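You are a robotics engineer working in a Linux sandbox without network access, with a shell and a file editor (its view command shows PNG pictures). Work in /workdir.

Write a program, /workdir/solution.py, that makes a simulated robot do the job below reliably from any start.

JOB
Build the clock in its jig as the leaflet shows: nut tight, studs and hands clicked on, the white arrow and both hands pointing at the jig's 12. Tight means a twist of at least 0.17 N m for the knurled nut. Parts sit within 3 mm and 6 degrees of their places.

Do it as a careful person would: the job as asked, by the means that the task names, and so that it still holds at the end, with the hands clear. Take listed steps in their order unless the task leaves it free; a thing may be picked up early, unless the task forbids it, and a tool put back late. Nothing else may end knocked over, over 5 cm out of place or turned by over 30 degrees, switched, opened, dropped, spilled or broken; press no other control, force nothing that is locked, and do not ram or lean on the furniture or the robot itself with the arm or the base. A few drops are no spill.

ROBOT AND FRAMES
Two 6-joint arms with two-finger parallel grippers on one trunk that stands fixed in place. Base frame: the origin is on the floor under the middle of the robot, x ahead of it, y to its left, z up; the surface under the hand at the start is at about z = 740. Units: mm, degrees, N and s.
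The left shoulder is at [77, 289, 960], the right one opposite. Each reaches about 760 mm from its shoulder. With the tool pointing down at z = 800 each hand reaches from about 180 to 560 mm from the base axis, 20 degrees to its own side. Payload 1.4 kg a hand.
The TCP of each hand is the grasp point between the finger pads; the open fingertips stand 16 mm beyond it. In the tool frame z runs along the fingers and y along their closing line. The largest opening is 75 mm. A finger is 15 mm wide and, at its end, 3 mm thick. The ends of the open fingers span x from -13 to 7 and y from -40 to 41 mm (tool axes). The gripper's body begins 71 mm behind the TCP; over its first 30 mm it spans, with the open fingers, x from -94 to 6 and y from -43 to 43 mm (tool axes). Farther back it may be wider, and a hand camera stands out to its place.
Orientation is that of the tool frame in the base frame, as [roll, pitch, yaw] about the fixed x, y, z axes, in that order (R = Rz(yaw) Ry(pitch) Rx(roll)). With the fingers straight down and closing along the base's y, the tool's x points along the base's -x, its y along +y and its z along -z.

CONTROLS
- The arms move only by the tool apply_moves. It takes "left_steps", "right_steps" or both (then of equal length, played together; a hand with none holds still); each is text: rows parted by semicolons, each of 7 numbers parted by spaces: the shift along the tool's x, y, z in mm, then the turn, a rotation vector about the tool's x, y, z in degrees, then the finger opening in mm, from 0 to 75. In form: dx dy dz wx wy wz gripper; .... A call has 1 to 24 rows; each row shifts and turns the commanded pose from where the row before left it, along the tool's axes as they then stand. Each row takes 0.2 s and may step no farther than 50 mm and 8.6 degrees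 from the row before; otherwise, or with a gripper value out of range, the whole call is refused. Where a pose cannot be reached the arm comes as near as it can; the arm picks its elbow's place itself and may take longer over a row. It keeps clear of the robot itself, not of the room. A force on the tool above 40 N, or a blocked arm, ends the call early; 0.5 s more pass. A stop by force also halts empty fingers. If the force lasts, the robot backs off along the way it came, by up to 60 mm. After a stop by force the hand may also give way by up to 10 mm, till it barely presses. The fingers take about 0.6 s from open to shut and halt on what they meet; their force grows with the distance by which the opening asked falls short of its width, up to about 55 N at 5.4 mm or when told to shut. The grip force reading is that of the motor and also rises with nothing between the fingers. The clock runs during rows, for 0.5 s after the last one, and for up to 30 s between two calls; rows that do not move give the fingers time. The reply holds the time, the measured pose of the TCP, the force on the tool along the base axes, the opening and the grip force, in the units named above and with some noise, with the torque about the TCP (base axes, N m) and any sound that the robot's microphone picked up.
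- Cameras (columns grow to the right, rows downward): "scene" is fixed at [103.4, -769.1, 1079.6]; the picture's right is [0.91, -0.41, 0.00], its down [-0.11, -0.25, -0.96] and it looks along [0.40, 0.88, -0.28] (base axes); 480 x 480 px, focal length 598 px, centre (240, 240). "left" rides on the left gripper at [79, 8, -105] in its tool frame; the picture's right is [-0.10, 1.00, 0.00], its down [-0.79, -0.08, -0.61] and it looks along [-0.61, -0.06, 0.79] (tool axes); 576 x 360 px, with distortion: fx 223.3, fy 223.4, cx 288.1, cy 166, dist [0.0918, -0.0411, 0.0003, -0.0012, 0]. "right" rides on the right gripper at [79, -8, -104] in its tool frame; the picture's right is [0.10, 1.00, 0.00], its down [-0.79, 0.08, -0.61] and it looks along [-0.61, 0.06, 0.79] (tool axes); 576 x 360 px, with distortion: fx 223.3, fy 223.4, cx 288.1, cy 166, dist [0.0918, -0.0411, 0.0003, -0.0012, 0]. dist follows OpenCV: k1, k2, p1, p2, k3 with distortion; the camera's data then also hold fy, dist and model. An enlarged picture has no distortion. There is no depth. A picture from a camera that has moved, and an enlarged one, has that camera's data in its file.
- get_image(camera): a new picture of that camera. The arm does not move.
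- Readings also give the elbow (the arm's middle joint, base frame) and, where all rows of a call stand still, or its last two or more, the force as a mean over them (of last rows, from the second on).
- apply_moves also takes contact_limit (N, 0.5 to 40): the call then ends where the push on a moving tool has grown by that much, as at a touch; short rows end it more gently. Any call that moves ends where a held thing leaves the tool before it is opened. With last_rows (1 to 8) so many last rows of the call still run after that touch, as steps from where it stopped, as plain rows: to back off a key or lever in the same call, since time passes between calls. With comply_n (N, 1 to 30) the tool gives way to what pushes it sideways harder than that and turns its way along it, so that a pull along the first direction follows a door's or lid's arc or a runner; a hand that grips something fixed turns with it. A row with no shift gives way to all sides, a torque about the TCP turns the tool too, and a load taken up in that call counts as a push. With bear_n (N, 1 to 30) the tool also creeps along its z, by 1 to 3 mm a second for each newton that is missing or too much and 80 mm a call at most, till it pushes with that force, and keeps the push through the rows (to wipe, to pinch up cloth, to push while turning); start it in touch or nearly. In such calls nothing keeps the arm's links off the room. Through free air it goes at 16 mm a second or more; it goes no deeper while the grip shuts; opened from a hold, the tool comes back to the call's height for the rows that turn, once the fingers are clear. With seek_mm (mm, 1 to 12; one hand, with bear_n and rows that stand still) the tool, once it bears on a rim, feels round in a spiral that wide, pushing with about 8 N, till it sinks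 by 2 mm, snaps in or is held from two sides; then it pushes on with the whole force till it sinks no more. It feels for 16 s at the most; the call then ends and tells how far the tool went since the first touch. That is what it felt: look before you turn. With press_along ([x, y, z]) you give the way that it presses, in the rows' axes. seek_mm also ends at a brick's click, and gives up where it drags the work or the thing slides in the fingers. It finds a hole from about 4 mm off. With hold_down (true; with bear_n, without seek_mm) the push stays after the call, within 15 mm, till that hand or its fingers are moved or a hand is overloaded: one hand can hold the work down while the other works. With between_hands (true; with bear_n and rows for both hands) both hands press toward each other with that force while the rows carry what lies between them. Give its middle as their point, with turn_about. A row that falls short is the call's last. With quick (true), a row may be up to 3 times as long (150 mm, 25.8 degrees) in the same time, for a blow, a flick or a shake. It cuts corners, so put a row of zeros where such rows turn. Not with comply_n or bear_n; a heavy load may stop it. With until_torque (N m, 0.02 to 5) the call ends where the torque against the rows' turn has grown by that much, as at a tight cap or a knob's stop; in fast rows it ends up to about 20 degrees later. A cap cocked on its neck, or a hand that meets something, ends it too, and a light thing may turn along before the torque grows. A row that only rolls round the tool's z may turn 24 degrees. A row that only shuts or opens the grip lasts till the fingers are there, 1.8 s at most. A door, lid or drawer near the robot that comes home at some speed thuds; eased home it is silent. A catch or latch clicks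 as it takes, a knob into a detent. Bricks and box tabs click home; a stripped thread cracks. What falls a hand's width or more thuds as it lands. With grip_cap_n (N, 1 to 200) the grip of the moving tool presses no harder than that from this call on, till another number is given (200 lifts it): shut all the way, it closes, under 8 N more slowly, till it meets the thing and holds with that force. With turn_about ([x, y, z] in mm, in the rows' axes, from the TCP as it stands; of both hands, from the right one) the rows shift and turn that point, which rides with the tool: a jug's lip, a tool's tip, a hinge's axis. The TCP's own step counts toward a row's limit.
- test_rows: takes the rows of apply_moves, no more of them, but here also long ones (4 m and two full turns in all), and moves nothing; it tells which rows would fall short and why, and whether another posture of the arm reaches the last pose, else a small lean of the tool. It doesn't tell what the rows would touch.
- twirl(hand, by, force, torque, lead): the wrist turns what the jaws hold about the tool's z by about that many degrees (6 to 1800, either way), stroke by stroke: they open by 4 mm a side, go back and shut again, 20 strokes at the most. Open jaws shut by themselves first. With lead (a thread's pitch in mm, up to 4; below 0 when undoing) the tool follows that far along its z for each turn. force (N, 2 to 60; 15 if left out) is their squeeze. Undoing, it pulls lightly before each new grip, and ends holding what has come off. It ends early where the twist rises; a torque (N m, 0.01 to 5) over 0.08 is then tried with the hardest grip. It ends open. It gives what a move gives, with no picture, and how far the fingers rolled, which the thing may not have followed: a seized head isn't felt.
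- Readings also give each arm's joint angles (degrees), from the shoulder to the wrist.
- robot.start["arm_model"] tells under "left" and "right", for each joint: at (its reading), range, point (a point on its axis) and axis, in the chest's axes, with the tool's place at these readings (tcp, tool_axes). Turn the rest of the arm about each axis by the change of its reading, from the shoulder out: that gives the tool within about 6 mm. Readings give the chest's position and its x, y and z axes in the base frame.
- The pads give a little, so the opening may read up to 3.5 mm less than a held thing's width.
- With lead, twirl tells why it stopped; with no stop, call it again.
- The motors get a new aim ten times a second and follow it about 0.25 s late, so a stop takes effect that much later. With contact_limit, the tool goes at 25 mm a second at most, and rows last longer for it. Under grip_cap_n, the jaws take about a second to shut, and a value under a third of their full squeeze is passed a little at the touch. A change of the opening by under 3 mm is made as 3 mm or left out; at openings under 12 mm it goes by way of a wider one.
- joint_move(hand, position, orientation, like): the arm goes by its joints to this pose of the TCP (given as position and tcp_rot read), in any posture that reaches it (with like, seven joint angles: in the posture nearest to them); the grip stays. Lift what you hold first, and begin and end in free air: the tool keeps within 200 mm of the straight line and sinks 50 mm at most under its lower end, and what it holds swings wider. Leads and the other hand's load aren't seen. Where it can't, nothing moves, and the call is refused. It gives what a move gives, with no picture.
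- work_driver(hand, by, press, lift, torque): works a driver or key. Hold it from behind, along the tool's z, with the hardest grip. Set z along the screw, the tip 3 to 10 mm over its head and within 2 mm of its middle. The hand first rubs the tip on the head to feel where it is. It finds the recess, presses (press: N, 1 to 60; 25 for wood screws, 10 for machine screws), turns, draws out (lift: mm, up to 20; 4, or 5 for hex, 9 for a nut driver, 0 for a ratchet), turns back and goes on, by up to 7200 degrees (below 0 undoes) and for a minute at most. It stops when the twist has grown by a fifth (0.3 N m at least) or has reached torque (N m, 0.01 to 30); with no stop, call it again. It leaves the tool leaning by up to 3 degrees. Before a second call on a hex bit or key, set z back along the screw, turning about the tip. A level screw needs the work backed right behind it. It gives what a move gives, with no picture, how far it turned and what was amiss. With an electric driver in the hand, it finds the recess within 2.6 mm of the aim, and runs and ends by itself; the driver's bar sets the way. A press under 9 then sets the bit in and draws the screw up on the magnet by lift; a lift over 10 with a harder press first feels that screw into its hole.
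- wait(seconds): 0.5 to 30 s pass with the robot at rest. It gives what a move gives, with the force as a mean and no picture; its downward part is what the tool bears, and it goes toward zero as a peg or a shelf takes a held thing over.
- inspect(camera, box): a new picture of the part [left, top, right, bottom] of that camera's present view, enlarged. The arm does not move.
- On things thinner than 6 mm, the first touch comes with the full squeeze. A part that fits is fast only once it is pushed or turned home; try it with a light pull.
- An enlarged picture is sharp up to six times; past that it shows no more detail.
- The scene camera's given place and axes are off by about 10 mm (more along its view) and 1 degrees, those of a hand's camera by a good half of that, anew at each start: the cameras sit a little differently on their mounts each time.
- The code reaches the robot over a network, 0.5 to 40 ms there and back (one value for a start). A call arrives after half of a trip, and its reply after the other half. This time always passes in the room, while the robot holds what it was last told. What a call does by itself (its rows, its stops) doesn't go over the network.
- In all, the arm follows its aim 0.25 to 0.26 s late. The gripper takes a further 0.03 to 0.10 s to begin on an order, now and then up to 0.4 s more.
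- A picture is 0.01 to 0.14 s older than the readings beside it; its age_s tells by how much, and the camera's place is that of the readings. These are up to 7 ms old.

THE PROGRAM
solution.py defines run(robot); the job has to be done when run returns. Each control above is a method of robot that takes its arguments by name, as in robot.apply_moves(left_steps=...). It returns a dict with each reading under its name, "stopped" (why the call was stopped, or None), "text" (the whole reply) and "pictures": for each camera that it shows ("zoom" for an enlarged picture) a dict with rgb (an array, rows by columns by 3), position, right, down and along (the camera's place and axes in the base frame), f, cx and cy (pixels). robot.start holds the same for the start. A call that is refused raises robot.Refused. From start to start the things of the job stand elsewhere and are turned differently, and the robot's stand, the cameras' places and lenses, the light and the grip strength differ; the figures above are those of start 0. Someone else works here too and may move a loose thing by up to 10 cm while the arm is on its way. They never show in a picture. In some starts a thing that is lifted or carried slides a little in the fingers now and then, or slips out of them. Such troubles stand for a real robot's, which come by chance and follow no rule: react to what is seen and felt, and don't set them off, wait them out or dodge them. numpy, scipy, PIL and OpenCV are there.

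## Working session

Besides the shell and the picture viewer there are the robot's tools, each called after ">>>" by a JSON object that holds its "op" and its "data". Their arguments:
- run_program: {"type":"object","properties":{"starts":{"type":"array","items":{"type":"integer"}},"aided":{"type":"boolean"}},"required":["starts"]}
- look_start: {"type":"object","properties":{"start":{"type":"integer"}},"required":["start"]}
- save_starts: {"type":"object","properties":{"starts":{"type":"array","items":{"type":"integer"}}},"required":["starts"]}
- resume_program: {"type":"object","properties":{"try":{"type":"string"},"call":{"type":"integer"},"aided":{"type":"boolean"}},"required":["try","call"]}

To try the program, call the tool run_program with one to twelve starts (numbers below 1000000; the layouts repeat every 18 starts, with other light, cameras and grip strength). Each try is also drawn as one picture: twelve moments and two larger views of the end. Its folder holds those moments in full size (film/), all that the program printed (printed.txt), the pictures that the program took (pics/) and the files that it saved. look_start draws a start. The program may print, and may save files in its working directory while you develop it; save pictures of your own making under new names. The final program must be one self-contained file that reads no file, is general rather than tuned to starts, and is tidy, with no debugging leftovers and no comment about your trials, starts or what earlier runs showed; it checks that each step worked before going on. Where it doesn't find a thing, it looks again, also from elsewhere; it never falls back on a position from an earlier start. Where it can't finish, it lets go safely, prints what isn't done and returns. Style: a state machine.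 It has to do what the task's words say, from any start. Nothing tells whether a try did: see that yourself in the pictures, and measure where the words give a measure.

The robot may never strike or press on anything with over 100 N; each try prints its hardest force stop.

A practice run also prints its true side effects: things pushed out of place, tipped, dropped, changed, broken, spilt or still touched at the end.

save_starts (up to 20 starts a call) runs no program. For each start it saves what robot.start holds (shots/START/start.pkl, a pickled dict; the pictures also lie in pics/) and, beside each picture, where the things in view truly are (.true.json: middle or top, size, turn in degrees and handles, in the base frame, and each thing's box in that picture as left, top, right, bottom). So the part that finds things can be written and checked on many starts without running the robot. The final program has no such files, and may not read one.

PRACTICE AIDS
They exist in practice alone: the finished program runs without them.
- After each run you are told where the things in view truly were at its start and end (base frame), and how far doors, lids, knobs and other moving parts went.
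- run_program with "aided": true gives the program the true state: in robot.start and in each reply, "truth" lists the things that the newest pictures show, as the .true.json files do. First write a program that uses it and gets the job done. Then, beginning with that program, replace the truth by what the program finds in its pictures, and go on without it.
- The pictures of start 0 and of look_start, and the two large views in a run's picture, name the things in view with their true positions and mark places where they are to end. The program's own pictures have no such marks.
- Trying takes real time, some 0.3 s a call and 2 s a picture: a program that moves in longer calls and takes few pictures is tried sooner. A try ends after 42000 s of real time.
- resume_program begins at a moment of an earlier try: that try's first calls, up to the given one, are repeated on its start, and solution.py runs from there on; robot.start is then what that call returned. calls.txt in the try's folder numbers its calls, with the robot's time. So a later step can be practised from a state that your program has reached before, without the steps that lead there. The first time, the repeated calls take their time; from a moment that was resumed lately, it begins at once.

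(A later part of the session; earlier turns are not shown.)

```bash
cd /workdir; d=$(ls -d runs/* | tail -1); echo $d; cut -c1-900 $d/printed.txt; ls $d/pics | head -20
```

```text
runs/003_start0
0 0 0 0 0 0 75 real 0.37 0.8 [324.1, -225.1, 998.3] [179.3, 0.4, -179.9] [-0.1, 0.4, 0.1] [13.4, 9.4, 0.0, 90.1, 79.9, 89.4, 13.3] 75.0 [] None
t: 0.8
left_position: [325.3, 91.4, 965.2]
left_tcp_rot: [-179.8, 1.1, 179.9]
left_wrist_force: [0.3, 0.2, 1.1]
left_mean force: [-0.04, -0.1, -0.1]
left_wrist_torque: [0.02, 0.0, 0.03]
left_finger_gap: 75.0
left_gripper_force: 0.1
left_joint angles: [34.2, 21.4, 0.0, 82.3, 75.2, 90.4, 34.1]
left_elbow: [156.0, 235.0, 1205.9]
right_position: [324.1, -225.1, 998.3]
right_tcp_rot: [179.3, 0.4, -179.9]
right_wrist_force: [-0.1, 0.4, 0.1]
right_mean force: [0.1, 0.12, -0.03]
right_wrist_torque: [0.03, 0.02, -0.01]
right_finger_gap: 75.0
right_gripper_force: 0.0
right_joint angles: [13.4, 9.4, 0.0, 90.1, 79.9, 89.4, 13.3]
right_elbow: [121.7, -285.0, 1219.9]
right joints allow a turn about the tool's z of: [110.0, -140.0]
chest position: [0.1, -0.1, 959.9]
chest axes: [[1.0, 0.0, 0.0], [0.0, 1.0, 0.0], [0.0, 0.0, 1.0]]
dict_keys(['stopped', 'text', 't', 'left_position', 'left_tcp_rot', 'left_wrist_force', 'left_mean force', 'left_wrist_torque', 'left_finger_gap', 'left_gripper_force', 'left_joint angles', 'left_elbow', 'right_position', 'right_tcp_rot', 'right_wrist_force', 'right_mean force', 'right_wrist_torque', 'right_finger_gap', 'right_gripper_force', 'right_joint angles', 'right_elbow', "right joints allow a turn about the tool's z of", 'chest position', 'chest axes', 'truth', 'pictures'])
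0 0 40 0 0 0 75;0 0 40 0 0 0 7 real 0.54 1.9 [327.3, -223.4, 881.8] [179.1, 1.0, -179.9] [1.9, -0.4, 1.1] [13.5, 13.5, 0.0, 112.2, 53.1, 89.4, 13.4] 75.0 [] None
t: 1.9
left_position: [325.3, 91.5, 965.2]
left_tcp_rot: [-179.8, 1.1, 179.9]
left_wrist_force: [-1.1, 0.3, 0.2]
left_wrist_torque: [0.0, 0.02, -0.01]
left_finger_gap: 75.0
left_gripper_force: 0.1
left_joint angles: [34.2, 21.4, 0.0, 82.3, 75.2, 90.4, 34.1]
left_elbow: [156.0, 235.0, 1205.9]
right_position: [327.3, -223.4, 881.8]
right_tcp_rot: [179.1, 1.0, -179.9]
right_wrist_force: [1.9, -0.4, 1.1]
right_wrist_torque: [0.02, 0.05, -0.03]
right_finger_gap: 75.0
right_gripper_force: 0.0
right_joint angles: [13.5, 13.5, 0.0, 112.2, 53.1, 89.4, 13.4]
right_elbow: [139.1, -281.1, 1217.0]
right joints allow a turn about the tool's z of: [110.0, -140.0]
chest position: [0.1, -0.1, 959.9]
chest axes: [[1.0, 0.0, 0.0], [0.0, 1.0, 0.0], [0.0, 0.0, 1.0]]
0 0 0 0 0 0 75 real 0.33 2.6 [326.8, -223.3, 881.5] [179.2, 1.0, -179.9] [1.2, 0.7, 1.3] [13.5, 13.5, 0.0, 112.3, 53.1, 89.4, 13.4] 75.0 [] None
0 0 0 0 0 0 75 real 0.33 3.4 [326.8, -223.3, 881.5] [179.2, 0.9, -179.9] [0.2, -0.1, 1.0] [13.5, 13.5, 0.0, 112.3, 53.1, 89.4, 13.4] 75.0 [] None
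0 1 0 0 0 0 75 real 0.35 4.1 [326.6, -223.2, 881.1] [179.2, 0.9, -179.9] [-0.3, -0.8, 0.7] [13.6, 13.5, 0.0, 112.3, 53.1, 89.4, 13.5] 75.0 [] None
0 1 0 0 0 0 75 real 0.35 4.8 [326.5, -223.3, 881.1] [179.2, 0.9, -179.8] [-0.4, -0.7, 1.2] [13.6, 13.5, 0.0, 112.3, 53.1, 89.4, 13.4] 75.0 [] None
0 1 0 0 0 0 75 real 0.35 5.5 [326.1, -222.0, 881.1] [179.2, 0.9, -179.7] [0.1, -1.3, 0.3] [13.8, 13.5, 0.0, 112.3, 53.1, 89.4, 13.6] 75.0 [] None
0 1 0 0 0 0 75 real 0.47 6.3 [325.8, -221.0, 881.2] [179.2, 0.9, -179.7] [0.1, -1.0, -0.5] [14.0, 13.5, 0.0, 112.3, 53.1, 89.4, 13.7] 75.0 [] None
0 1 0 0 0 0 75 real 0.35 7.0 [325.3, -219.3, 881.2] [179.2, 0.9, -179.7] [-0.6, -0.5, 0.1] [14.3, 13.5, 0.0, 112.3, 53.1, 89.4, 14.0] 75.0 [] None
0 1 0 0 0 0 75 real 0.36 7.7 [325.1, -218.6, 881.0] [179.2, 0.8, -179.7] [-2.3, -2.4, 0.2] [14.5, 13.6, 0.0, 112.3, 53.2, 89.4, 14.2] 75.0 [] None
0 1 0 0 0 0 75 real 0.36 8.5 [324.9, -217.1, 880.9] [179.1, 0.8, -179.7] [-0.9, 0.4, 1.1] [14.8, 13.5, 0.0, 112.3, 53.1, 89.4, 14.4] 75.0 [] None
0 1 0 0 0 0 75 real 0.36 9.2 [324.8, -217.0, 880.9] [179.2, 0.8, -179.7] [-1.9, -0.4, 0.2] [14.8, 13.6, 0.0, 112.3, 53.1, 89.4, 14.4] 75.0 [] None
0 -1 0 0 0 0 75 real 0.35 9.9 [324.7, -217.3, 881.1] [179.2, 0.8, -179.7] [-0.1, -0.3, -0.4] [14.7, 13.5, 0.0, 112.3, 53.2, 89.4, 14.4] 75.0 [] None
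0 -1 0 0 0 0 75 real 0.35 10.7 [325.1, -217.8, 881.0] [179.1, 0.9, -179.8] [0.0, 0.5, 0.4] [14.6, 13.5, 0.0, 112.3, 53.1, 89.4, 14.4] 75.0 [] None
0 -1 0 0 0 0 75 real 0.45 11.4 [325.1, -218.2, 880.9] [179.2, 0.8, -179.8] [-0.7, 0.2, 1.1] [14.5, 13.6, 0.0, 112.3, 53.2, 89.4, 14.4] 75.0 [] None
0 -1 0 0 0 0 75 real 0.36 12.1 [325.4, -218.6, 880.8] [179.2, 0.8, -179.9] [-1.2, 0.0, -0.1] [14.4, 13.6, 0.0, 112.3, 53.1, 89.4, 14.4] 75.0 [] None
0 -1 0 0 0 0 75 real 0.32 12.9 [325.3, -218.7, 880.6] [179.2, 0.8, -179.9] [-0.9, 0.4, 0.4] [14.4, 13.6, 0.0, 112.3, 53.1, 89.4, 14.4] 75.0 [] None
0 -1 0 0 0 0 75 real 0.31 13.6 [325.4, -219.4, 880.5] [179.2, 0.8, 180.0] [-1.5, 0.4, 0.4] [14.3, 13.6, 0.0, 112.3, 53.2, 89.4, 14.3] 75.0 [] None
0 -1 0 0 0 0 75 real 0.31 14.3 [325.6, -220.7, 880.9] [179.2, 0.8, 179.9] [0.7, 0.8, 0.2] [14.0, 13.6, 0.0, 112.3, 53.2, 89.4, 14.1] 75.0 [] None
0 -1 0 0 0 0 75 real 0.31 15.1 [325.9, -221.9, 880.6] [179.2, 0.8, 179.9] [0.8, 1.3, 0.4] [13.9, 13.6, 0.0, 112.3, 53.1, 89.4, 13.9] 75.0 [] None
0 -1 0 0 0 0 75 real 0.31 15.8 [326.1, -222.5, 880.6] [179.2, 0.8, 179.9] [0.8, 0.7, 0.8] [13.7, 13.6, 0.0, 112.3, 53.1, 89.4, 13.8] 75.0 [] None
0 -1 0 0 0 0 75 real 0.41 16.5 [326.1, -223.0, 880.3] [179.2, 0.7, 179.9] [-0.8, 0.1, 0.7] [13.6, 13.7, 0.0, 112.3, 53.2, 89.4, 13.7] 75.0 [] None
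0 -1 0 0 0 0 75 real 0.32 17.3 [326.4, -224.9, 880.4] [179.2, 0.7, 179.9] [0.5, 0.4, 0.3] [13.3, 13.6, 0.0, 112.3, 53.2, 89.4, 13.4] 75.0 [] None
0 -1 0 0 0 0 75 real 0.31 18.0 [326.9, -226.1, 880.5] [179.2, 0.7, 179.9] [0.3, 0.3, 0.5] [13.0, 13.6, 0.0, 112.3, 53.1, 89.4, 13.1] 75.0 [] None
1 0 0 0 0 0 75 real 0.32 18.7 [325.2, -226.5, 879.4] [179.3, 0.5, 179.9] [1.4, 0.2, 0.5] [13.1, 13.6, 0.0, 112.6, 53.1, 89.4, 13.2] 75.0 [] None
1 0 0 0 0 0 75 real 0.32 19.5 [324.7, -226.5, 879.2] [179.3, 0.4, 179.9] [0.7, 0.5, 0.2] [13.1, 13.6, 0.0, 112.7, 53.1, 89.4, 13.2] 75.0 [] None
1 0 0 0 0 0 75 real 0.31 20.2 [323.2, -227.0, 878.4] [179.4, 0.2, 179.9] [1.2, 0.0, 0.6] [13.1, 13.6, 0.0, 113.0, 53.1, 89.4, 13.2] 75.0 [] None
1 0 0 0 0 0 75 real 0.32 20.9 [320.6, -227.0, 877.0] [179.4, -0.2, 179.9] [1.9, 0.8, 0.0] [13.1, 13.6, 0.0, 113.4, 53.1, 89.4, 13.2] 75.0 [] None
1 0 0 0 0 0 75 real 0.43 21.6 [319.0, -227.1, 875.8] [179.5, -0.4, -180.0] [2.9, 0.3, -0.1] [13.2, 13.5, 0.0, 113.8, 53.0, 89.4, 13.2] 75.0 [] None
1 0 0 0 0 0 75 real 0.32 22.4 [318.2, -227.6, 876.0] [179.5, -0.5, -180.0] [1.3, 0.0, 0.4] [13.2, 13.4, 0.0, 114.0, 53.0, 89.4, 13.2] 75.0 [] None
1 0 0 0 0 0 75 real 0.33 23.1 [317.5, -227.5, 876.2] [179.5, -0.5, -180.0] [2.0, 0.6, -0.8] [13.2, 13.2, 0.0, 114.2, 53.0, 89.4, 13.2] 75.0 [] None
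1 0 0 0 0 0 75 real 0.33 23.9 [316.6, -227.1, 876.0] [179.5, -0.4, -179.9] [1.9, 0.3, 0.7] [13.4, 13.0, 0.0, 114.4, 52.9, 89.4, 13.2] 75.0 [] None
-1 0 0 0 0 0 75 real 0.32 24.6 [316.6, -227.5, 876.1] [179.5, -0.4, -179.9] [1.6, 0.8, 0.0] [13.3, 13.0, 0.0, 114.4, 52.9, 89.4, 13.2] 75.0 [] None
-1 0 0 0 0 0 75 real 0.34 25.3 [316.6, -227.9, 876.0] [179.5, -0.4, -180.0] [0.3, 0.3, 0.1] [13.2, 13.0, 0.0, 114.4, 52.9, 89.4, 13.2] 75.0 [] None
-1 0 0 0 0 0 75 real 0.32 26.0 [316.6, -227.9, 876.0] [179.5, -0.5, -180.0] [0.8, 0.7, -1.3] [13.2, 13.1, 0.0, 114.4, 52.9, 89.4, 13.2] 75.0 [] None
-1 0 0 0 0 0 75 real 0.42 26.8 [316.8, -228.2, 876.0] [179.5, -0.5, 179.9] [-0.6, 0.1, -1.4] [13.1, 13.1, 0.0, 114.4, 52.9, 89.4, 13.2] 75.0 [] None
-1 0 0 0 0 0 75 real 0.31 27.5 [317.4, -228.4, 876.2] [179.5, -0.4, 179.9] [-1.7, 0.7, -1.1] [13.0, 13.1, 0.0, 114.3, 52.9, 89.4, 13.1] 75.0 [] None
-1 0 0 0 0 0 75 real 0.32 28.2 [319.1, -227.9, 877.1] [179.4, -0.1, 179.9] [-0.8, -0.1, -1.2] [13.1, 13.1, 0.0, 114.0, 52.9, 89.4, 13.1] 75.0 [] None
-1 0 0 0 0 0 75 real 0.31 29.0 [320.2, -227.8, 877.9] [179.4, 0.0, 179.9] [-2.3, -0.2, -0.5] [13.0, 13.1, 0.0, 113.7, 53.0, 89.4, 13.1] 75.0 [] None
-1 0 0 0 0 0 75 real 0.31 29.7 [321.9, -227.5, 878.6] [179.3, 0.3, 179.9] [-3.1, -0.5, -0.2] [13.0, 13.1, 0.0, 113.5, 52.9, 89.4, 13.1] 75.0 [] None
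-1 0 0 0 0 0 75 real 0.34 30.4 [323.0, -227.6, 879.1] [179.3, 0.5, 179.9] [-0.9, 0.5, -0.4] [12.9, 13.2, 0.0, 113.3, 52.9, 89.4, 13.0] 75.0 [] None
-1 0 0 0 0 0 75 real 0.33 31.2 [323.5, -227.5, 879.2] [179.3, 0.5, 179.9] [-1.6, -0.9, 0.0] [13.0, 13.3, 0.0, 113.1, 53.0, 89.4, 13.0] 75.0 [] None
-1 0 0 0 0 0 75 real 0.46 31.9 [326.4, -227.2, 879.2] [179.2, 0.7, 179.9] [-2.8, -0.8, -0.7] [12.9, 13.6, 0.0, 112.6, 52.9, 89.4, 13.0] 75.0 [] None
-1 0 0 0 0 0 75 real 0.32 32.6 [327.3, -227.4, 878.9] [179.3, 0.6, 179.9] [-1.5, -0.1, -0.3] [12.8, 13.9, 0.0, 112.4, 52.9, 89.4, 12.9] 75.0 [] None
0 0 -1 0 0 0 75 real 0.32 33.4 [327.3, -227.2, 879.0] [179.3, 0.6, 179.9] [-1.7, -0.1, -0.9] [12.8, 13.9, 0.0, 112.4, 52.9, 89.4, 12.9] 75.0 [] None
0 0 -1 0 0 0 75 real 0.33 34.1 [327.0, -227.3, 879.2] [179.3, 0.6, 179.9] [-1.8, 0.1, -1.5] [12.9, 13.9, 0.0, 112.4, 53.1, 89.4, 12.9] 75.0 [] None
0 0 -1 0 0 0 75 real 0.32 34.8 [327.7, -227.2, 880.1] [179.3, 0.6, 179.9] [-2.6, 0.1, 0.1] [12.8, 13.9, 0.0, 112.1, 53.2, 89.4, 12.9] 75.0 [] None
0 0 -1 0 0 0 75 real 0.32 35.6 [327.4, -227.1, 880.6] [179.3, 0.5, 179.9] [-1.7, 0.4, -0.9] [12.8, 13.9, 0.0, 112.0, 53.4, 89.4, 12.9] 75.0 [] None
0 0 -1 0 0 0 75 real 0.32 36.3 [327.1, -227.5, 881.3] [179.3, 0.4, 179.9] [-1.5, 0.1, -0.8] [12.8, 13.9, 0.0, 111.8, 53.7, 89.4, 12.9] 75.0 [] None
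0 0 -1 0 0 0 75 real 0.41 37.0 [327.8, -227.5, 882.2] [179.3, 0.4, 179.9] [-1.4, 0.4, -0.3] [12.8, 13.9, 0.0, 111.6, 53.9, 89.4, 12.9] 75.0 [] None
0 0 -1 0 0 0 75 real 0.33 37.8 [326.7, -227.4, 882.5] [179.3, 0.3, 179.9] [-1.2, 0.2, -1.2] [12.8, 13.9, 0.0, 111.6, 54.1, 89.4, 12.9] 75.0 [] None
0 0 -1 0 0 0 75 real 0.31 38.5 [327.6, -227.3, 884.0] [179.3, 0.3, 179.9] [-1.2, 0.1, -0.8] [12.8, 13.9, 0.0, 111.3, 54.5, 89.4, 12.9] 75.0 [] None
0 0 -1 0 0 0 75 real 0.32 39.2 [327.6, -227.3, 885.1] [179.4, 0.2, 179.9] [-1.0, -0.8, 0.1] [12.8, 13.9, 0.0, 110.9, 54.9, 89.4, 12.9] 75.0 [] None
0 0 -1 0 0 0 75 real 0.31 40.0 [327.7, -227.3, 885.2] [179.4, 0.2, 179.9] [-0.4, 0.5, -0.6] [12.8, 13.9, 0.0, 111.0, 54.8, 89.4, 12.9] 75.0 [] None
0 0 -1 0 0 0 75 real 0.31 40.7 [327.0, -227.1, 885.5] [179.4, 0.0, 179.9] [-0.5, -0.4, -0.9] [12.9, 13.9, 0.0, 110.9, 55.1, 89.4, 12.9] 75.0 [] None
0 0 -1 0 0 0 75 real 0.32 41.4 [327.3, -227.2, 885.7] [179.4, 0.0, 179.9] [-1.4, -0.2, -1.1] [12.8, 13.9, 0.0, 110.9, 55.1, 89.4, 12.9] 75.0 [] None
wait real 1.01 43.9 [327.5, -227.2, 885.9] [179.4, 0.1, 179.9] [-0.2, -0.4, -0.3] [12.8, 13.8, 0.0, 110.8, 55.1, 89.4, 12.9] 75.0 [] None
0.4090859889984131 taken dict_keys(['stopped', 'text', 'taken', 'truth', 'pictures'])
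[{'name': 'clock jig', 'centre': [518.0, 140.0, 764.0], 'size': [200.0, 240.0, 48.0], 'yaw': -90.0, 'tilt': 0, 'foot_top_z': [740.0, 788.0]}, {'name': 'clock movement', 'centre': [444.0, -337.0, 772.0], 'size': [56.0, 72.0, 56.0], 'yaw': 74.0, 'tilt': 10, 'foot_top_z': [740.0, 805.0]}, {'name': 'rubber gasket', 'centre': [413.0, -263.0, 759.0], 'size': [28.0, 27.0, 4.0], 'yaw': -90.0, 'tilt': 0, 'foot_top_z': [757.0, 761.0]}, {'name': 'poured clock face', 'centre': [497.0, 480.0, 782.0], 'size': [200.0, 200.0, 6.0], 'yaw': -72.0, 'tilt': 0, 'foot_top_z': [779.0, 785.0]}, {'name': 'brass washer', 'centre': [348.0, -262.0, 758.0], 'size': [24.0, 23.0, 2.0], 'yaw': -90.0, 'tilt': 0, 'foot_top_z': [757.0, 759.0]}, {'name': 'knurled nut', 'centre': [593.0, -168.0, 754.0], 'size': [22.0, 21.0, 10.0], 'yaw': 44.0, 'tilt': 0, 'foot_top_z': [749.0, 759.0]}, {'name': 'quarter stud', 'centre': [289
0 0 0 0 0 0 20 real 0.46 45.1 [327.4, -227.5, 886.3] [179.3, 0.1, 179.9] [-0.2, -0.4, -0.2] [12.7, 13.8, 0.0, 110.8, 55.2, 89.3, 12.8] 19.6 [] None
0.3718841075897217 3.60 times; it has an f, cx and cy of its own {'position': array([ 248.8, -236.9,  990.3]), 'right': array([-0.097 ,  0.9953,  0.0113]), 'down': array([0.7866, 0.0697, 0.6135]), 'along': array([ 0.6098,  0.0683, -0.7896]), 'f': 804.1, 'cx': 288.1, 'cy': 200.3, 'age_s': 0.039, 'rgb': (358, 576, 3)}
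[{'name': 'clock jig', 'centre': [518.0, 140.0, 764.0], 'size': [200.0, 240.0, 48.0], 'yaw': -90.0, 'tilt': 0, 'foot_top_z': [740.0, 788.0]}, {'name': 'clock movement', 'centre': [444.0, -337.0, 772.0], 'size': [56.0, 72.0, 56.0], 'yaw': 74.0, 'tilt': 10, 'foot_top_z': [740.0, 805.0]}, {'name': 'rubber gasket', 'centre': [413.0, -263.0, 759.0], 'size': [28.0, 27.0, 4.0], 'yaw': -90.0, 'tilt': 0, 'foot_top_z': [757.0, 761.0]}, {'name': 'poured clock face', 'centre': [497.0, 480.0, 782.0], 'size': [200.0, 200.0, 6.0], 'yaw': -72.0, 'tilt': 0, 'foot_top_z': [779.0, 785.0]}, {'name': 'brass washer', 'centre': [348.0, -262.0, 758.0], 'size': [24.0, 23.0, 2.0], 'yaw': -90.0, 'tilt': 0, 'foot_top_z': [757.0, 759.0]}, {'name': 'knurled nut', 'centre': [593.0, -168.0, 754.0], 'size': [22.0, 21.0, 10.0], 'yaw': 44.0, 'tilt': 0, 'foot_top_z': [749.0, 759.0]}, {'name': 'quarter stud', 'centre': [289
0.3291800022125244 2.02 times; it has an f, cx and cy of its own {'position': array([ 248.8, -236.9,  990.3]), 'right': array([-0.097 ,  0.9953,  0.0113]), 'down': array([0.7866, 0.0697, 0.6135]), 'along': array([ 0.6098,  0.0683, -0.7896]), 'f': 450.7, 'cx': 287.4, 'cy': 179.3, 'age_s': 0.046, 'rgb': (358, 576, 3)}
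0.32367849349975586 0.95 times; it has an f, cx and cy of its own {'position': array([ 248.8, -236.9,  990.3]), 'right': array([-0.097 ,  0.9953,  0.0113]), 'down': array([0.7866, 0.0697, 0.6135]), 'along': array([ 0.6098,  0.0683, -0.7896]), 'f': 213.0, 'cx': 282.9, 'cy': 160.3, 'age_s': 0.042, 'rgb': (358, 576, 3)}
0.28438282012939453 5.39 times; it has an f, cx and cy of its own {'position': array([ 248.9, -236.9,  990.3]), 'right': array([-0.097 ,  0.9953,  0.0113]), 'down': array([0.7866, 0.0697, 0.6135]), 'along': array([ 0.6098,  0.0683, -0.7896]), 'f': 1203.2, 'cx': 1537.3, 'cy': 894.1, 'age_s': 0.039, 'rgb': (358, 576, 3)}
{'stopped': None, 'text': 'right hand would fall short: row 1 (row 1: joint 4 at its end (1 is at the shoulder); short by 212.0 mm and 0.0 degrees; no clear posture reaches the last pose from here)', 'right hand would fall short': 'row 1 (row 1: joint 4 at its end (1 is at the shoulder); short by 212.0 mm and 0.0 degrees; no clear posture reaches the last pose from here)', 'truth': [{'name': 'clock jig', 'centre': [518.0, 140.0, 764.0], 'size': [200.0, 240.0, 48.0], 'yaw': -90.0, 'tilt': 0, 'foot_top_z': [740.0, 788.0]}, {'name': 'clock movement', 'centre': [444.0, -337.0, 772.0], 'size': [56.0, 72.0, 56.0], 'yaw': 74.0, 'tilt': 10, 'foot_top_z': [740.0, 805.0]}, {'name': 'rubber gasket', 'centre': [413.0, -263.0, 759.0], 'size': [28.0, 27.0, 4.0], 'yaw': -90.0, 'tilt': 0, 'foot_top_z': [757.0, 761.0]}, {'name': 'poured clock face', 'centre': [497.0, 480.0, 782.0], 'size': [200.0, 200.0,
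000_left.json
000_left.png
000_right.json
000_right.png
000_scene.json
000_scene.png
066_right.json
066_right.png
068_zoom.json
068_zoom.png
069_zoom.json
069_zoom.png
070_zoom.json
070_zoom.png
071_zoom.json
071_zoom.png
```

```bash
cd /workdir
cat > mont.py <<'E'
import sys,cv2,numpy as np
def mont(files,out,cols=2,scale=1.0,label=True):
    ims=[]
    for f in files:
        im=cv2.imread(f) if isinstance(f,str) else f
        im=cv2.resize(im,None,fx=scale,fy=scale,interpolation=cv2.INTER_AREA if scale<1 else cv2.INTER_CUBIC)
        if label and isinstance(f,str): cv2.putText(im,f.split('/')[-1][:-4],(3,13),0,0.45,(0,0,255),1)
        ims.append(im)
    h=max(i.shape[0] for i in ims);w=max(i.shape[1] for i in ims)
    rows=(len(ims)+cols-1)//cols
    M=np.zeros((rows*h,cols*w,3),np.uint8)
    for k,i in enumerate(ims): M[k//cols*h:k//cols*h+i.shape[0],k%cols*w:k%cols*w+i.shape[1]]=i
    cv2.imwrite(out,M)
if __name__=='__main__':
    mont(sys.argv[3:],'/workdir/view/a.png',int(sys.argv[1]),float(sys.argv[2]))
E
python3 mont.py 2 1 runs/003_start0/pics/0{66_right,68_zoom,69_zoom,70_zoom}.png
python3 - <<'E'
import pickle,numpy as np
for s in range(18):
    d=pickle.load(open(f'/workdir/shots/{s}/start.pkl','rb'))
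    from scipy.spatial.transform import Rotation as Ro
    o=''
    for h in ['left','right']:
        p=d['pictures'][h]; R=Ro.from_euler('xyz',d[h+'_tcp_rot'],degrees=True).as_matrix()
        o+=f"{(R.T@(p['position']-d[h+'_position'])).round(1)} {(R.T@p['along']).round(2)} {p['f']} {p['cx']} {p['cy']} | "
    print(s,o,p['dist'][:2])
E
```

```text
0 [  78.6    8.2 -104.8] [-0.61 -0.06  0.79] 223.3 288.1 166.0 | [  78.2   -8.  -104.2] [-0.61  0.06  0.79] 223.3 288.1 166.0 |  [ 0.0918 -0.0411]
1 [  78.2    7.5 -105.4] [-0.61 -0.06  0.79] 223.3 288.1 166.0 | [  79.3   -8.  -104.6] [-0.61  0.06  0.79] 223.3 288.1 166.0 |  [ 0.0918 -0.0411]
2 [  80.     7.2 -104.7] [-0.61 -0.06  0.79] 223.3 288.1 166.0 | [  79.1   -7.4 -105.2] [-0.61  0.06  0.79] 223.3 288.1 166.0 |  [ 0.0918 -0.0411]
3 [  80.1    8.  -105.2] [-0.61 -0.06  0.79] 223.3 288.1 166.0 | [  79.4   -7.7 -104.9] [-0.61  0.06  0.79] 223.3 288.1 166.0 |  [ 0.0918 -0.0411]
4 [  78.3    8.  -105.2] [-0.61 -0.06  0.79] 223.3 288.1 166.0 | [  79.4   -8.  -104.8] [-0.61  0.06  0.79] 223.3 288.1 166.0 |  [ 0.0918 -0.0411]
5 [  80.1    7.7 -105. ] [-0.61 -0.06  0.79] 223.3 288.1 166.0 | [  78.9   -7.7 -104.9] [-0.61  0.06  0.79] 223.3 288.1 166.0 |  [ 0.0918 -0.0411]
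6 [  80.     8.2 -105.1] [-0.61 -0.06  0.79] 223.3 288.1 166.0 | [  79.    -7.7 -104.8] [-0.61  0.06  0.79] 223.3 288.1 166.0 |  [ 0.0918 -0.0411]
7 [  80.     8.3 -105. ] [-0.61 -0.06  0.79] 223.3 288.1 166.0 | [  78.8   -7.4 -104.8] [-0.61  0.06  0.79] 223.3 288.1 166.0 |  [ 0.0918 -0.0411]
8 [  79.9    7.1 -104.8] [-0.61 -0.06  0.79] 223.3 288.1 166.0 | [  79.4   -7.5 -105. ] [-0.61  0.06  0.79] 223.3 288.1 166.0 |  [ 0.0918 -0.0411]
9 [  78.5    8.2 -104.8] [-0.61 -0.06  0.79] 223.3 288.1 166.0 | [  79.2   -8.1 -104.9] [-0.61  0.06  0.79] 223.3 288.1 166.0 |  [ 0.0918 -0.0411]
10 [  78.6    6.9 -104.7] [-0.61 -0.06  0.79] 223.3 288.1 166.0 | [  79.4   -7.9 -105.2] [-0.61  0.06  0.79] 223.3 288.1 166.0 |  [ 0.0918 -0.0411]
11 [  78.7    7.  -105. ] [-0.61 -0.06  0.79] 223.3 288.1 166.0 | [  79.1   -7.7 -105. ] [-0.61  0.06  0.79] 223.3 288.1 166.0 |  [ 0.0918 -0.0411]
12 [  80.1    7.5 -104.7] [-0.61 -0.06  0.79] 223.3 288.1 166.0 | [  79.2   -7.3 -104.6] [-0.61  0.06  0.79] 223.3 288.1 166.0 |  [ 0.0918 -0.0411]
13 [  79.7    7.3 -104.9] [-0.61 -0.06  0.79] 223.3 288.1 166.0 | [  79.5   -7.6 -104.7] [-0.61  0.06  0.79] 223.3 288.1 166.0 |  [ 0.0918 -0.0411]
14 [  78.8    8.4 -104.8] [-0.61 -0.06  0.79] 223.3 288.1 166.0 | [  79.   -8. -105.] [-0.61  0.06  0.79] 223.3 288.1 166.0 |  [ 0.0918 -0.0411]
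15 [  80.1    8.3 -104.9] [-0.61 -0.06  0.79] 223.3 288.1 166.0 | [  79.3   -7.5 -104.5] [-0.61  0.06  0.79] 223.3 288.1 166.0 |  [ 0.0918 -0.0411]
16 [  79.9    6.7 -104.9] [-0.61 -0.06  0.79] 223.3 288.1 166.0 | [  79.3   -7.3 -105. ] [-0.61  0.06  0.79] 223.3 288.1 166.0 |  [ 0.0918 -0.0411]
17 [  79.8    8.7 -105.1] [-0.61 -0.06  0.79] 223.3 288.1 166.0 | [  78.9   -7.5 -104.8] [-0.61  0.06  0.79] 223.3 288.1 166.0 |  [ 0.0918 -0.0411]
```

View /workdir/view/a.png

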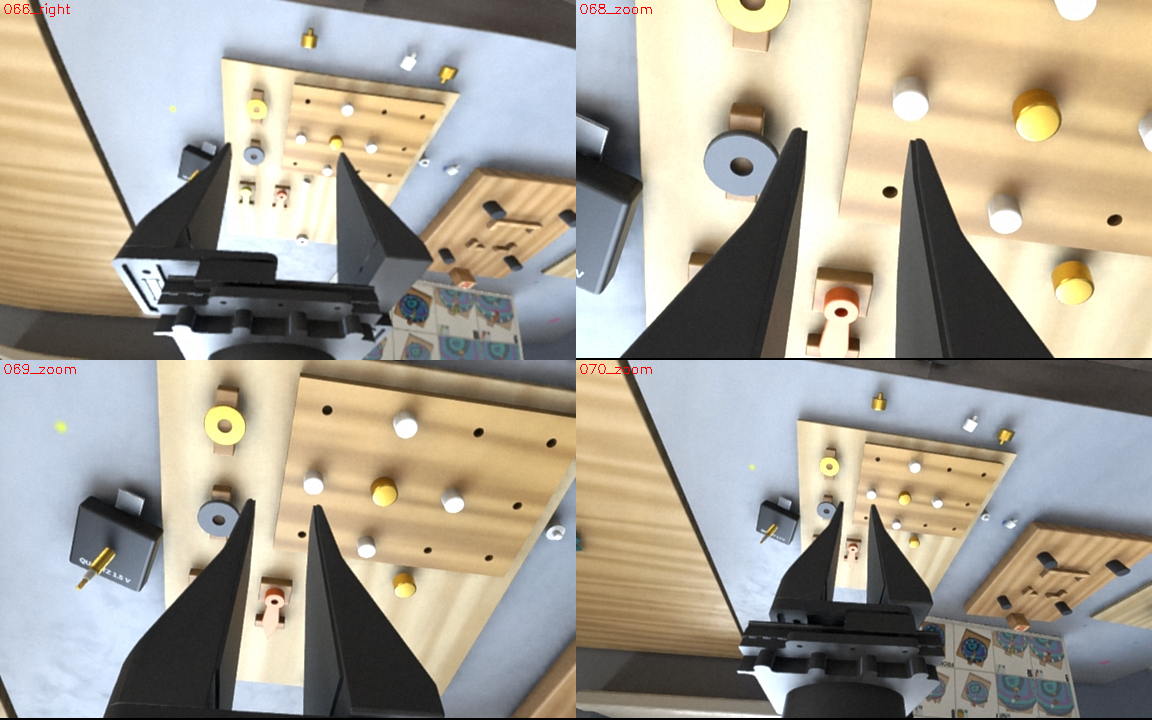

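```bash
cd /workdir; mkdir -p src exp; cat > src/kin.py <<'E'
import numpy as np, cv2, pickle, time
from scipy.spatial.transform import Rotation as Rot
from scipy.optimize import least_squares
SIDE={'left':-1.0,'right':1.0}
def rx(a):
    c,s=np.cos(np.radians(a)),np.sin(np.radians(a)); return np.array([[1,0,0],[0,c,-s],[0,s,c]])
def ry(a):
    c,s=np.cos(np.radians(a)),np.sin(np.radians(a)); return np.array([[c,0,s],[0,1,0],[-s,0,c]])
def rz(a):
    c,s=np.cos(np.radians(a)),np.sin(np.radians(a)); return np.array([[c,-s,0],[s,c,0],[0,0,1]])
def fk(side,q):
    A=rz(q[0]); W=A@ry(q[1]+q[2]+q[3]); R=W@rx(q[4])@rz(q[5])
    p=np.array([60,-300*SIDE[side],960.])+A@([20,0,0]+ry(q[1])@[0,0,264]+ry(q[1]+q[2])@[-60,0,245])+W@[0,0,74]+R@[44,0,167]
    return p,R
def ik(side,p,R):
    w=p-R@[44,0,167]-[60,-300*SIDE[side],960.]
    a=np.degrees(np.arctan2(w[1],w[0])); L=rz(-a)@R
    pitch=np.degrees(np.arctan2(L[0,2],L[2,2]))%360
    M=ry(-pitch)@L
    b=np.degrees(np.arctan2(-M[1,2],M[2,2])); r=np.degrees(np.arctan2(-M[0,1],M[0,0]))
    x,_,z=rz(-a)@w-[20,0,0]-ry(pitch)@[0,0,74]
    l1,l2=264,np.hypot(60,245); c=(x*x+z*z-l1*l1-l2*l2)/(2*l1*l2)
    if abs(c)>1: return None
    e=np.arccos(c); s=np.degrees(np.arctan2(x,z)-np.arctan2(l2*np.sin(e),l1+l2*c)); e=np.degrees(e+np.arctan2(60,245))
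    return np.array([a,s,e,pitch-s-e,b,r])
def jread(side,r):
    j=r[side+'_joint angles'];k=SIDE[side]
    return np.array([k*j[0],j[1],j[3],j[4],k*(j[5]-90),k*j[6]])
def pread(side,r):
    return np.array(r[side+'_position']),Rot.from_euler('xyz',r[side+'_tcp_rot'],degrees=True).as_matrix()
LO=np.array([-140,-85,18,-86,-86,-116.]);HI=np.array([140,115,172,86,86,116.])
def ok(q): return q is not None and np.all(q>LO) and np.all(q<HI)
def tool(heading,tilt): return rz(heading)@ry(180-tilt)
class Arm:
    def __init__(s,robot,side):
        s.robot,s.side=robot,side; s.r=robot.start; s.cmd=s.q; s.gap=s.r[side+'_finger_gap']
    @property
    def q(s): return jread(s.side,s.r)
    def rows(s,qs,**k):
        out=[];p,R=fk(s.side,s.cmd)
        for q in qs:
            p2,R2=fk(s.side,q)
            out.append(' '.join('%.4f'%v for v in [*(R.T@(p2-p)),*Rot.from_matrix(R.T@R2).as_rotvec(degrees=True),min(s.gap,75)])); p,R=p2,R2
        for i in range(0,len(out),24):
            s.r=s.robot.apply_moves(**{s.side+'_steps':';'.join(out[i:i+24])},**k)
            if s.r['stopped']: print('STOP',s.r['stopped']); s.cmd=s.q; return
        s.cmd=np.array(qs[-1])
    def goto(s,q,**k):
        n=1
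        while True:
            qs=[s.cmd+(q-s.cmd)*i/n for i in range(n+1)]; P=[fk(s.side,x) for x in qs]
            if all(np.linalg.norm(a[0]-b[0])<35 and Rot.from_matrix(a[1].T@b[1]).magnitude()<np.radians(8) for a,b in zip(P,P[1:])): break
            n+=1
        s.rows(qs[1:],**k)
E
python3 - <<'E'
import sys; sys.path.insert(0,'/workdir/src')
from kin import *
for s in range(4):
    d=pickle.load(open(f'/workdir/shots/{s}/start.pkl','rb'))
    for h in SIDE:
        m=d['arm_model'][h]
        q=jread(h,{h+'_joint angles':m['at']}); p,R=fk(h,q); p2,R2=pread(h,d)
        print((p-p2).round(2),(p-[0,0,960]-m['tcp']).round(2),Rot.from_matrix(R.T@R2).as_rotvec(degrees=True).round(2),(ik(h,p2,R2)-q).round(2))
E
cat > exp/e1.py <<'E'
def run(robot):
    A=Arm(robot,'left'); rng=np.random.default_rng(0); log=[]
    face=[t for t in robot.start['truth'] if 'face' in t['name']][0]; c=np.array(face['centre'])+[0,0,3]
    n=0
    while n<50:
        R=tool(rng.uniform(-90,130),rng.uniform(-25,30))@rx(rng.uniform(-20,20))
        cam=c+rng.normal(0,25,3)*[1,1,0]-R@np.array([-.4,0,.92])*rng.uniform(220,330)
        p=cam-R@[79,8,-105]
        q=ik('left',p,R)
        if not ok(q) or p[2]<850: continue
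        n+=1
        A.goto(q); q1=A.q
        if n%2:
            amp=np.array([.7,.7,.7,1.6,1.6,1.6]); A.rows([q+amp*(-1)**i*(1-i/10) for i in range(11)])
        else: A.rows([q,q])
        pic=robot.inspect(camera='left',box=[128,0,448,200])['pictures']['zoom']
        log.append(dict(cmd=q,q1=q1,q=A.q,r={k:v for k,v in A.r.items() if k.startswith('left')},pic=pic))
    pickle.dump((face,log),open('log.pkl','wb'))
E
cat src/kin.py exp/e1.py > solution.py
```

```text
[-0.11 -0.03 -0.95] [-0.01 -0.03 -0.75] [0.05 0.01 0.05] [ 0.03  0.   -0.22  0.2   0.04  0.08]
[ 0.15  0.02 -0.55] [ 0.05  0.02 -0.65] [-0.01  0.01 -0.01] [-0.   -0.02 -0.11  0.13 -0.01 -0.01]
[ 0.11 -0.34 -0.46] [ 0.01 -0.04 -0.66] [-0.02 -0.03 -0.03] [ 0.04 -0.07 -0.02  0.06 -0.03  0.01]
[-0.12  0.01 -0.89] [-0.02  0.01 -0.69] [-0.01 -0.01 -0.07] [-0.01  0.01 -0.22  0.2  -0.   -0.07]
[-0.15 -0.07 -0.86] [-0.05  0.03 -0.66] [-0.01  0.04  0.03] [ 0.03  0.04 -0.25  0.24  0.02  0.06]
[ 0.18  0.02 -0.49] [-0.02  0.02 -0.69] [-0.   -0.04 -0.02] [ 0.01 -0.07 -0.02  0.06  0.01 -0.01]
[-0.09 -0.24 -0.57] [ 0.01  0.06 -0.67] [ 0.03 -0.05 -0.06] [ 0.03 -0.08 -0.02  0.05 -0.02 -0.03]
[-0.06 -0.24 -0.71] [-0.06 -0.04 -0.71] [ 0.05  0.03 -0.07] [ 0.08  0.05 -0.21  0.2   0.04  0.01]
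```

>>> {"op": "run_program", "data": {"starts": [0,4,11], "aided": true}}

```text
start 0: the program ran to its end; ended at 216 s after 150 calls; force stops 0; side effects: none; picture: runs/004_start0/film.png
truly, at the start (base frame, mm): clock jig middle [518.0, 140.0, 764.0], turned -90.0 degrees; clock movement middle [444.0, -337.0, 772.0], turned 74.0 degrees; rubber gasket middle [413.0, -263.0, 759.0], turned -90.0 degrees; poured clock face middle [497.0, 480.0, 782.0], turned -72.0 degrees; brass washer middle [348.0, -262.0, 758.0], turned -90.0 degrees; knurled nut middle [593.0, -168.0, 754.0], turned 44.0 degrees; quarter stud middle [289.0, -68.0, 748.0], turned 93.0 degrees; hour stud middle [377.0, -119.0, 759.0], turned -90.0 degrees; hour stud middle [420.0, -163.0, 759.0], turned -90.0 degrees; quarter stud middle [273.0, -215.0, 748.0], turned -90.0 degrees; hour stud middle [405.0, 12.0, 746.0], turned -23.0 degrees; hour stud middle [281.0, -110.0, 746.0], turned -115.0 degrees; quarter stud middle [376.0, -163.0, 759.0], turned -90.0 degrees; hour stud middle [457.0, -185.0, 755.0], turned -107.0 degrees; hour stud middle [398.0, -35.0, 748.0], turned 133.0 degrees; quarter stud middle [453.0, -126.0, 757.0], turned -123.0 degrees
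truly, at the end (base frame, mm): clock jig middle [518.0, 140.0, 764.0], turned -90.0 degrees; clock movement middle [444.0, -337.0, 772.0], turned 74.0 degrees; rubber gasket middle [413.0, -263.0, 759.0], turned -90.0 degrees; poured clock face middle [497.0, 480.0, 782.0], turned -72.0 degrees; brass washer middle [348.0, -262.0, 758.0], turned -90.0 degrees; knurled nut middle [593.0, -168.0, 754.0], turned 44.0 degrees; quarter stud middle [289.0, -68.0, 748.0], turned 93.0 degrees; hour stud middle [377.0, -119.0, 759.0], turned -90.0 degrees; hour stud middle [420.0, -163.0, 759.0], turned -90.0 degrees; quarter stud middle [273.0, -215.0, 748.0], turned -90.0 degrees; hour stud middle [405.0, 12.0, 746.0], turned -23.0 degrees; hour stud middle [281.0, -110.0, 746.0], turned -115.0 degrees; quarter stud middle [376.0, -163.0, 759.0], turned -90.0 degrees; hour stud middle [457.0, -185.0, 755.0], turned -107.0 degrees; hour stud middle [398.0, -35.0, 748.0], turned 133.0 degrees; quarter stud middle [453.0, -126.0, 757.0], turned -123.0 degrees

start 4: the program ran to its end; ended at 221 s after 150 calls; force stops 0; side effects: none; picture: runs/004_start4/film.png
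truly, at the start (base frame, mm): clock jig middle [416.0, 202.0, 764.0], turned 103.0 degrees; clock movement middle [423.0, -307.0, 768.0], turned 62.0 degrees; rubber gasket middle [353.0, -210.0, 759.0], turned -90.0 degrees; poured clock face middle [410.0, 512.0, 782.0], turned -64.0 degrees; brass washer middle [288.0, -210.0, 758.0], turned -90.0 degrees; knurled nut middle [471.0, -123.0, 754.0], turned 25.0 degrees; quarter stud middle [260.0, 39.0, 748.0], turned 84.0 degrees; hour stud middle [315.0, -66.0, 759.0], turned -90.0 degrees; hour stud middle [401.0, -136.0, 755.0], turned 83.0 degrees; quarter stud middle [271.0, -154.0, 759.0], turned -90.0 degrees; hour stud middle [360.0, 41.0, 746.0], turned -86.0 degrees; hour stud middle [224.0, -24.0, 746.0], turned 43.0 degrees; quarter stud middle [315.0, -110.0, 759.0], turned -90.0 degrees; hour stud middle [359.0, -154.0, 759.0], turned -90.0 degrees; hour stud middle [314.0, 10.0, 755.0], turned 50.0 degrees; quarter stud middle [390.0, -82.0, 757.0], turned 50.0 degrees
truly, at the end (base frame, mm): clock jig middle [416.0, 202.0, 764.0], turned 103.0 degrees; clock movement middle [423.0, -307.0, 768.0], turned 62.0 degrees; rubber gasket middle [353.0, -210.0, 759.0], turned -90.0 degrees; poured clock face middle [410.0, 512.0, 782.0], turned -64.0 degrees; brass washer middle [288.0, -210.0, 758.0], turned -90.0 degrees; knurled nut middle [471.0, -123.0, 754.0], turned 25.0 degrees; quarter stud middle [260.0, 39.0, 748.0], turned 84.0 degrees; hour stud middle [315.0, -66.0, 759.0], turned -90.0 degrees; hour stud middle [401.0, -136.0, 755.0], turned 83.0 degrees; quarter stud middle [271.0, -154.0, 759.0], turned -90.0 degrees; hour stud middle [360.0, 41.0, 746.0], turned -86.0 degrees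; hour stud middle [224.0, -24.0, 746.0], turned 43.0 degrees; quarter stud middle [315.0, -110.0, 759.0], turned -90.0 degrees; hour stud middle [359.0, -154.0, 759.0], turned -90.0 degrees; hour stud middle [314.0, 10.0, 755.0], turned 50.0 degrees; quarter stud middle [390.0, -82.0, 757.0], turned 50.0 degrees

start 11: the program ran to its end; ended at 226 s after 150 calls; force stops 0; side effects: none; picture: runs/004_start11/film.png
truly, at the start (base frame, mm): clock jig middle [418.0, 140.0, 764.0], turned -90.0 degrees; clock movement middle [440.0, -55.0, 777.0], turned -9.0 degrees; rubber gasket middle [313.0, -276.0, 759.0], turned -89.0 degrees; poured clock face middle [369.0, 503.0, 782.0], turned -93.0 degrees; brass washer middle [248.0, -278.0, 758.0], turned -89.0 degrees; knurled nut middle [415.0, -147.0, 754.0], turned -13.0 degrees; quarter stud middle [200.0, -62.0, 757.0], turned -65.0 degrees; hour stud middle [272.0, -133.0, 759.0], turned -89.0 degrees; hour stud middle [317.0, -176.0, 759.0], turned -89.0 degrees; quarter stud middle [193.0, -254.0, 748.0], turned 29.0 degrees; hour stud middle [290.0, -27.0, 746.0], turned 146.0 degrees; hour stud middle [192.0, 46.0, 746.0], turned 169.0 degrees; quarter stud middle [273.0, -177.0, 759.0], turned -89.0 degrees; hour stud middle [318.0, -220.0, 759.0], turned -89.0 degrees; hour stud middle [274.0, 19.0, 746.0], turned -139.0 degrees; quarter stud middle [316.0, -132.0, 759.0], turned -89.0 degrees
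truly, at the end (base frame, mm): clock jig middle [418.0, 140.0, 764.0], turned -90.0 degrees; clock movement middle [440.0, -55.0, 777.0], turned -9.0 degrees; rubber gasket middle [313.0, -276.0, 759.0], turned -89.0 degrees; poured clock face middle [369.0, 503.0, 782.0], turned -93.0 degrees; brass washer middle [248.0, -278.0, 758.0], turned -89.0 degrees; knurled nut middle [415.0, -147.0, 754.0], turned -13.0 degrees; quarter stud middle [200.0, -62.0, 757.0], turned -65.0 degrees; hour stud middle [272.0, -133.0, 759.0], turned -89.0 degrees; hour stud middle [317.0, -176.0, 759.0], turned -89.0 degrees; quarter stud middle [193.0, -254.0, 748.0], turned 29.0 degrees; hour stud middle [290.0, -27.0, 746.0], turned 146.0 degrees; hour stud middle [192.0, 46.0, 746.0], turned 169.0 degrees; quarter stud middle [273.0, -177.0, 759.0], turned -89.0 degrees; hour stud middle [318.0, -220.0, 759.0], turned -89.0 degrees; hour stud middle [274.0, 19.0, 746.0], turned -139.0 degrees; quarter stud middle [316.0, -132.0, 759.0], turned -89.0 degrees
```

```bash
cd /workdir; ls runs; python3 - <<'E'
import sys,glob; sys.path.insert(0,'/workdir/src')
from kin import *
from mont import mont
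np.set_printoptions(precision=2,suppress=True,linewidth=200)
ims=[]
for f in sorted(glob.glob('runs/*/log.pkl')):
    face,log=pickle.load(open(f,'rb'))
    for par in (0,1):
        e=np.array([l['q']-l['cmd'] for l in log[par::2]]); print(f,'dither' if par==0 else 'plain',e.mean(0),e.std(0))
    ims+=[l['pic']['rgb'][:,:,::-1] for l in log[:3]]
mont(ims,'view/a.png',3,0.8)
E
```

```text
002_start3
003_start0
004_start0
004_start11
004_start4
runs/004_start0/log.pkl dither [0.05 0.02 0.12 0.16 0.08 0.01] [0.06 0.3  0.23 0.15 0.11 0.09]
runs/004_start0/log.pkl plain [-0.02  0.23  0.01  0.05  0.13  0.11] [0.28 0.83 0.56 0.74 0.47 0.53]
runs/004_start11/log.pkl dither [-0.1   0.16 -0.05  0.08  0.01 -0.07] [0.14 0.28 0.22 0.15 0.1  0.17]
runs/004_start11/log.pkl plain [-0.03  0.03 -0.02  0.06  0.07 -0.03] [0.29 0.78 0.64 0.69 0.48 0.48]
runs/004_start4/log.pkl dither [0.09 0.16 0.03 0.06 0.04 0.1 ] [0.1  0.3  0.17 0.16 0.11 0.12]
runs/004_start4/log.pkl plain [ 0.14  0.09 -0.04 -0.03  0.14  0.12] [0.36 0.79 0.61 0.74 0.48 0.53]
```

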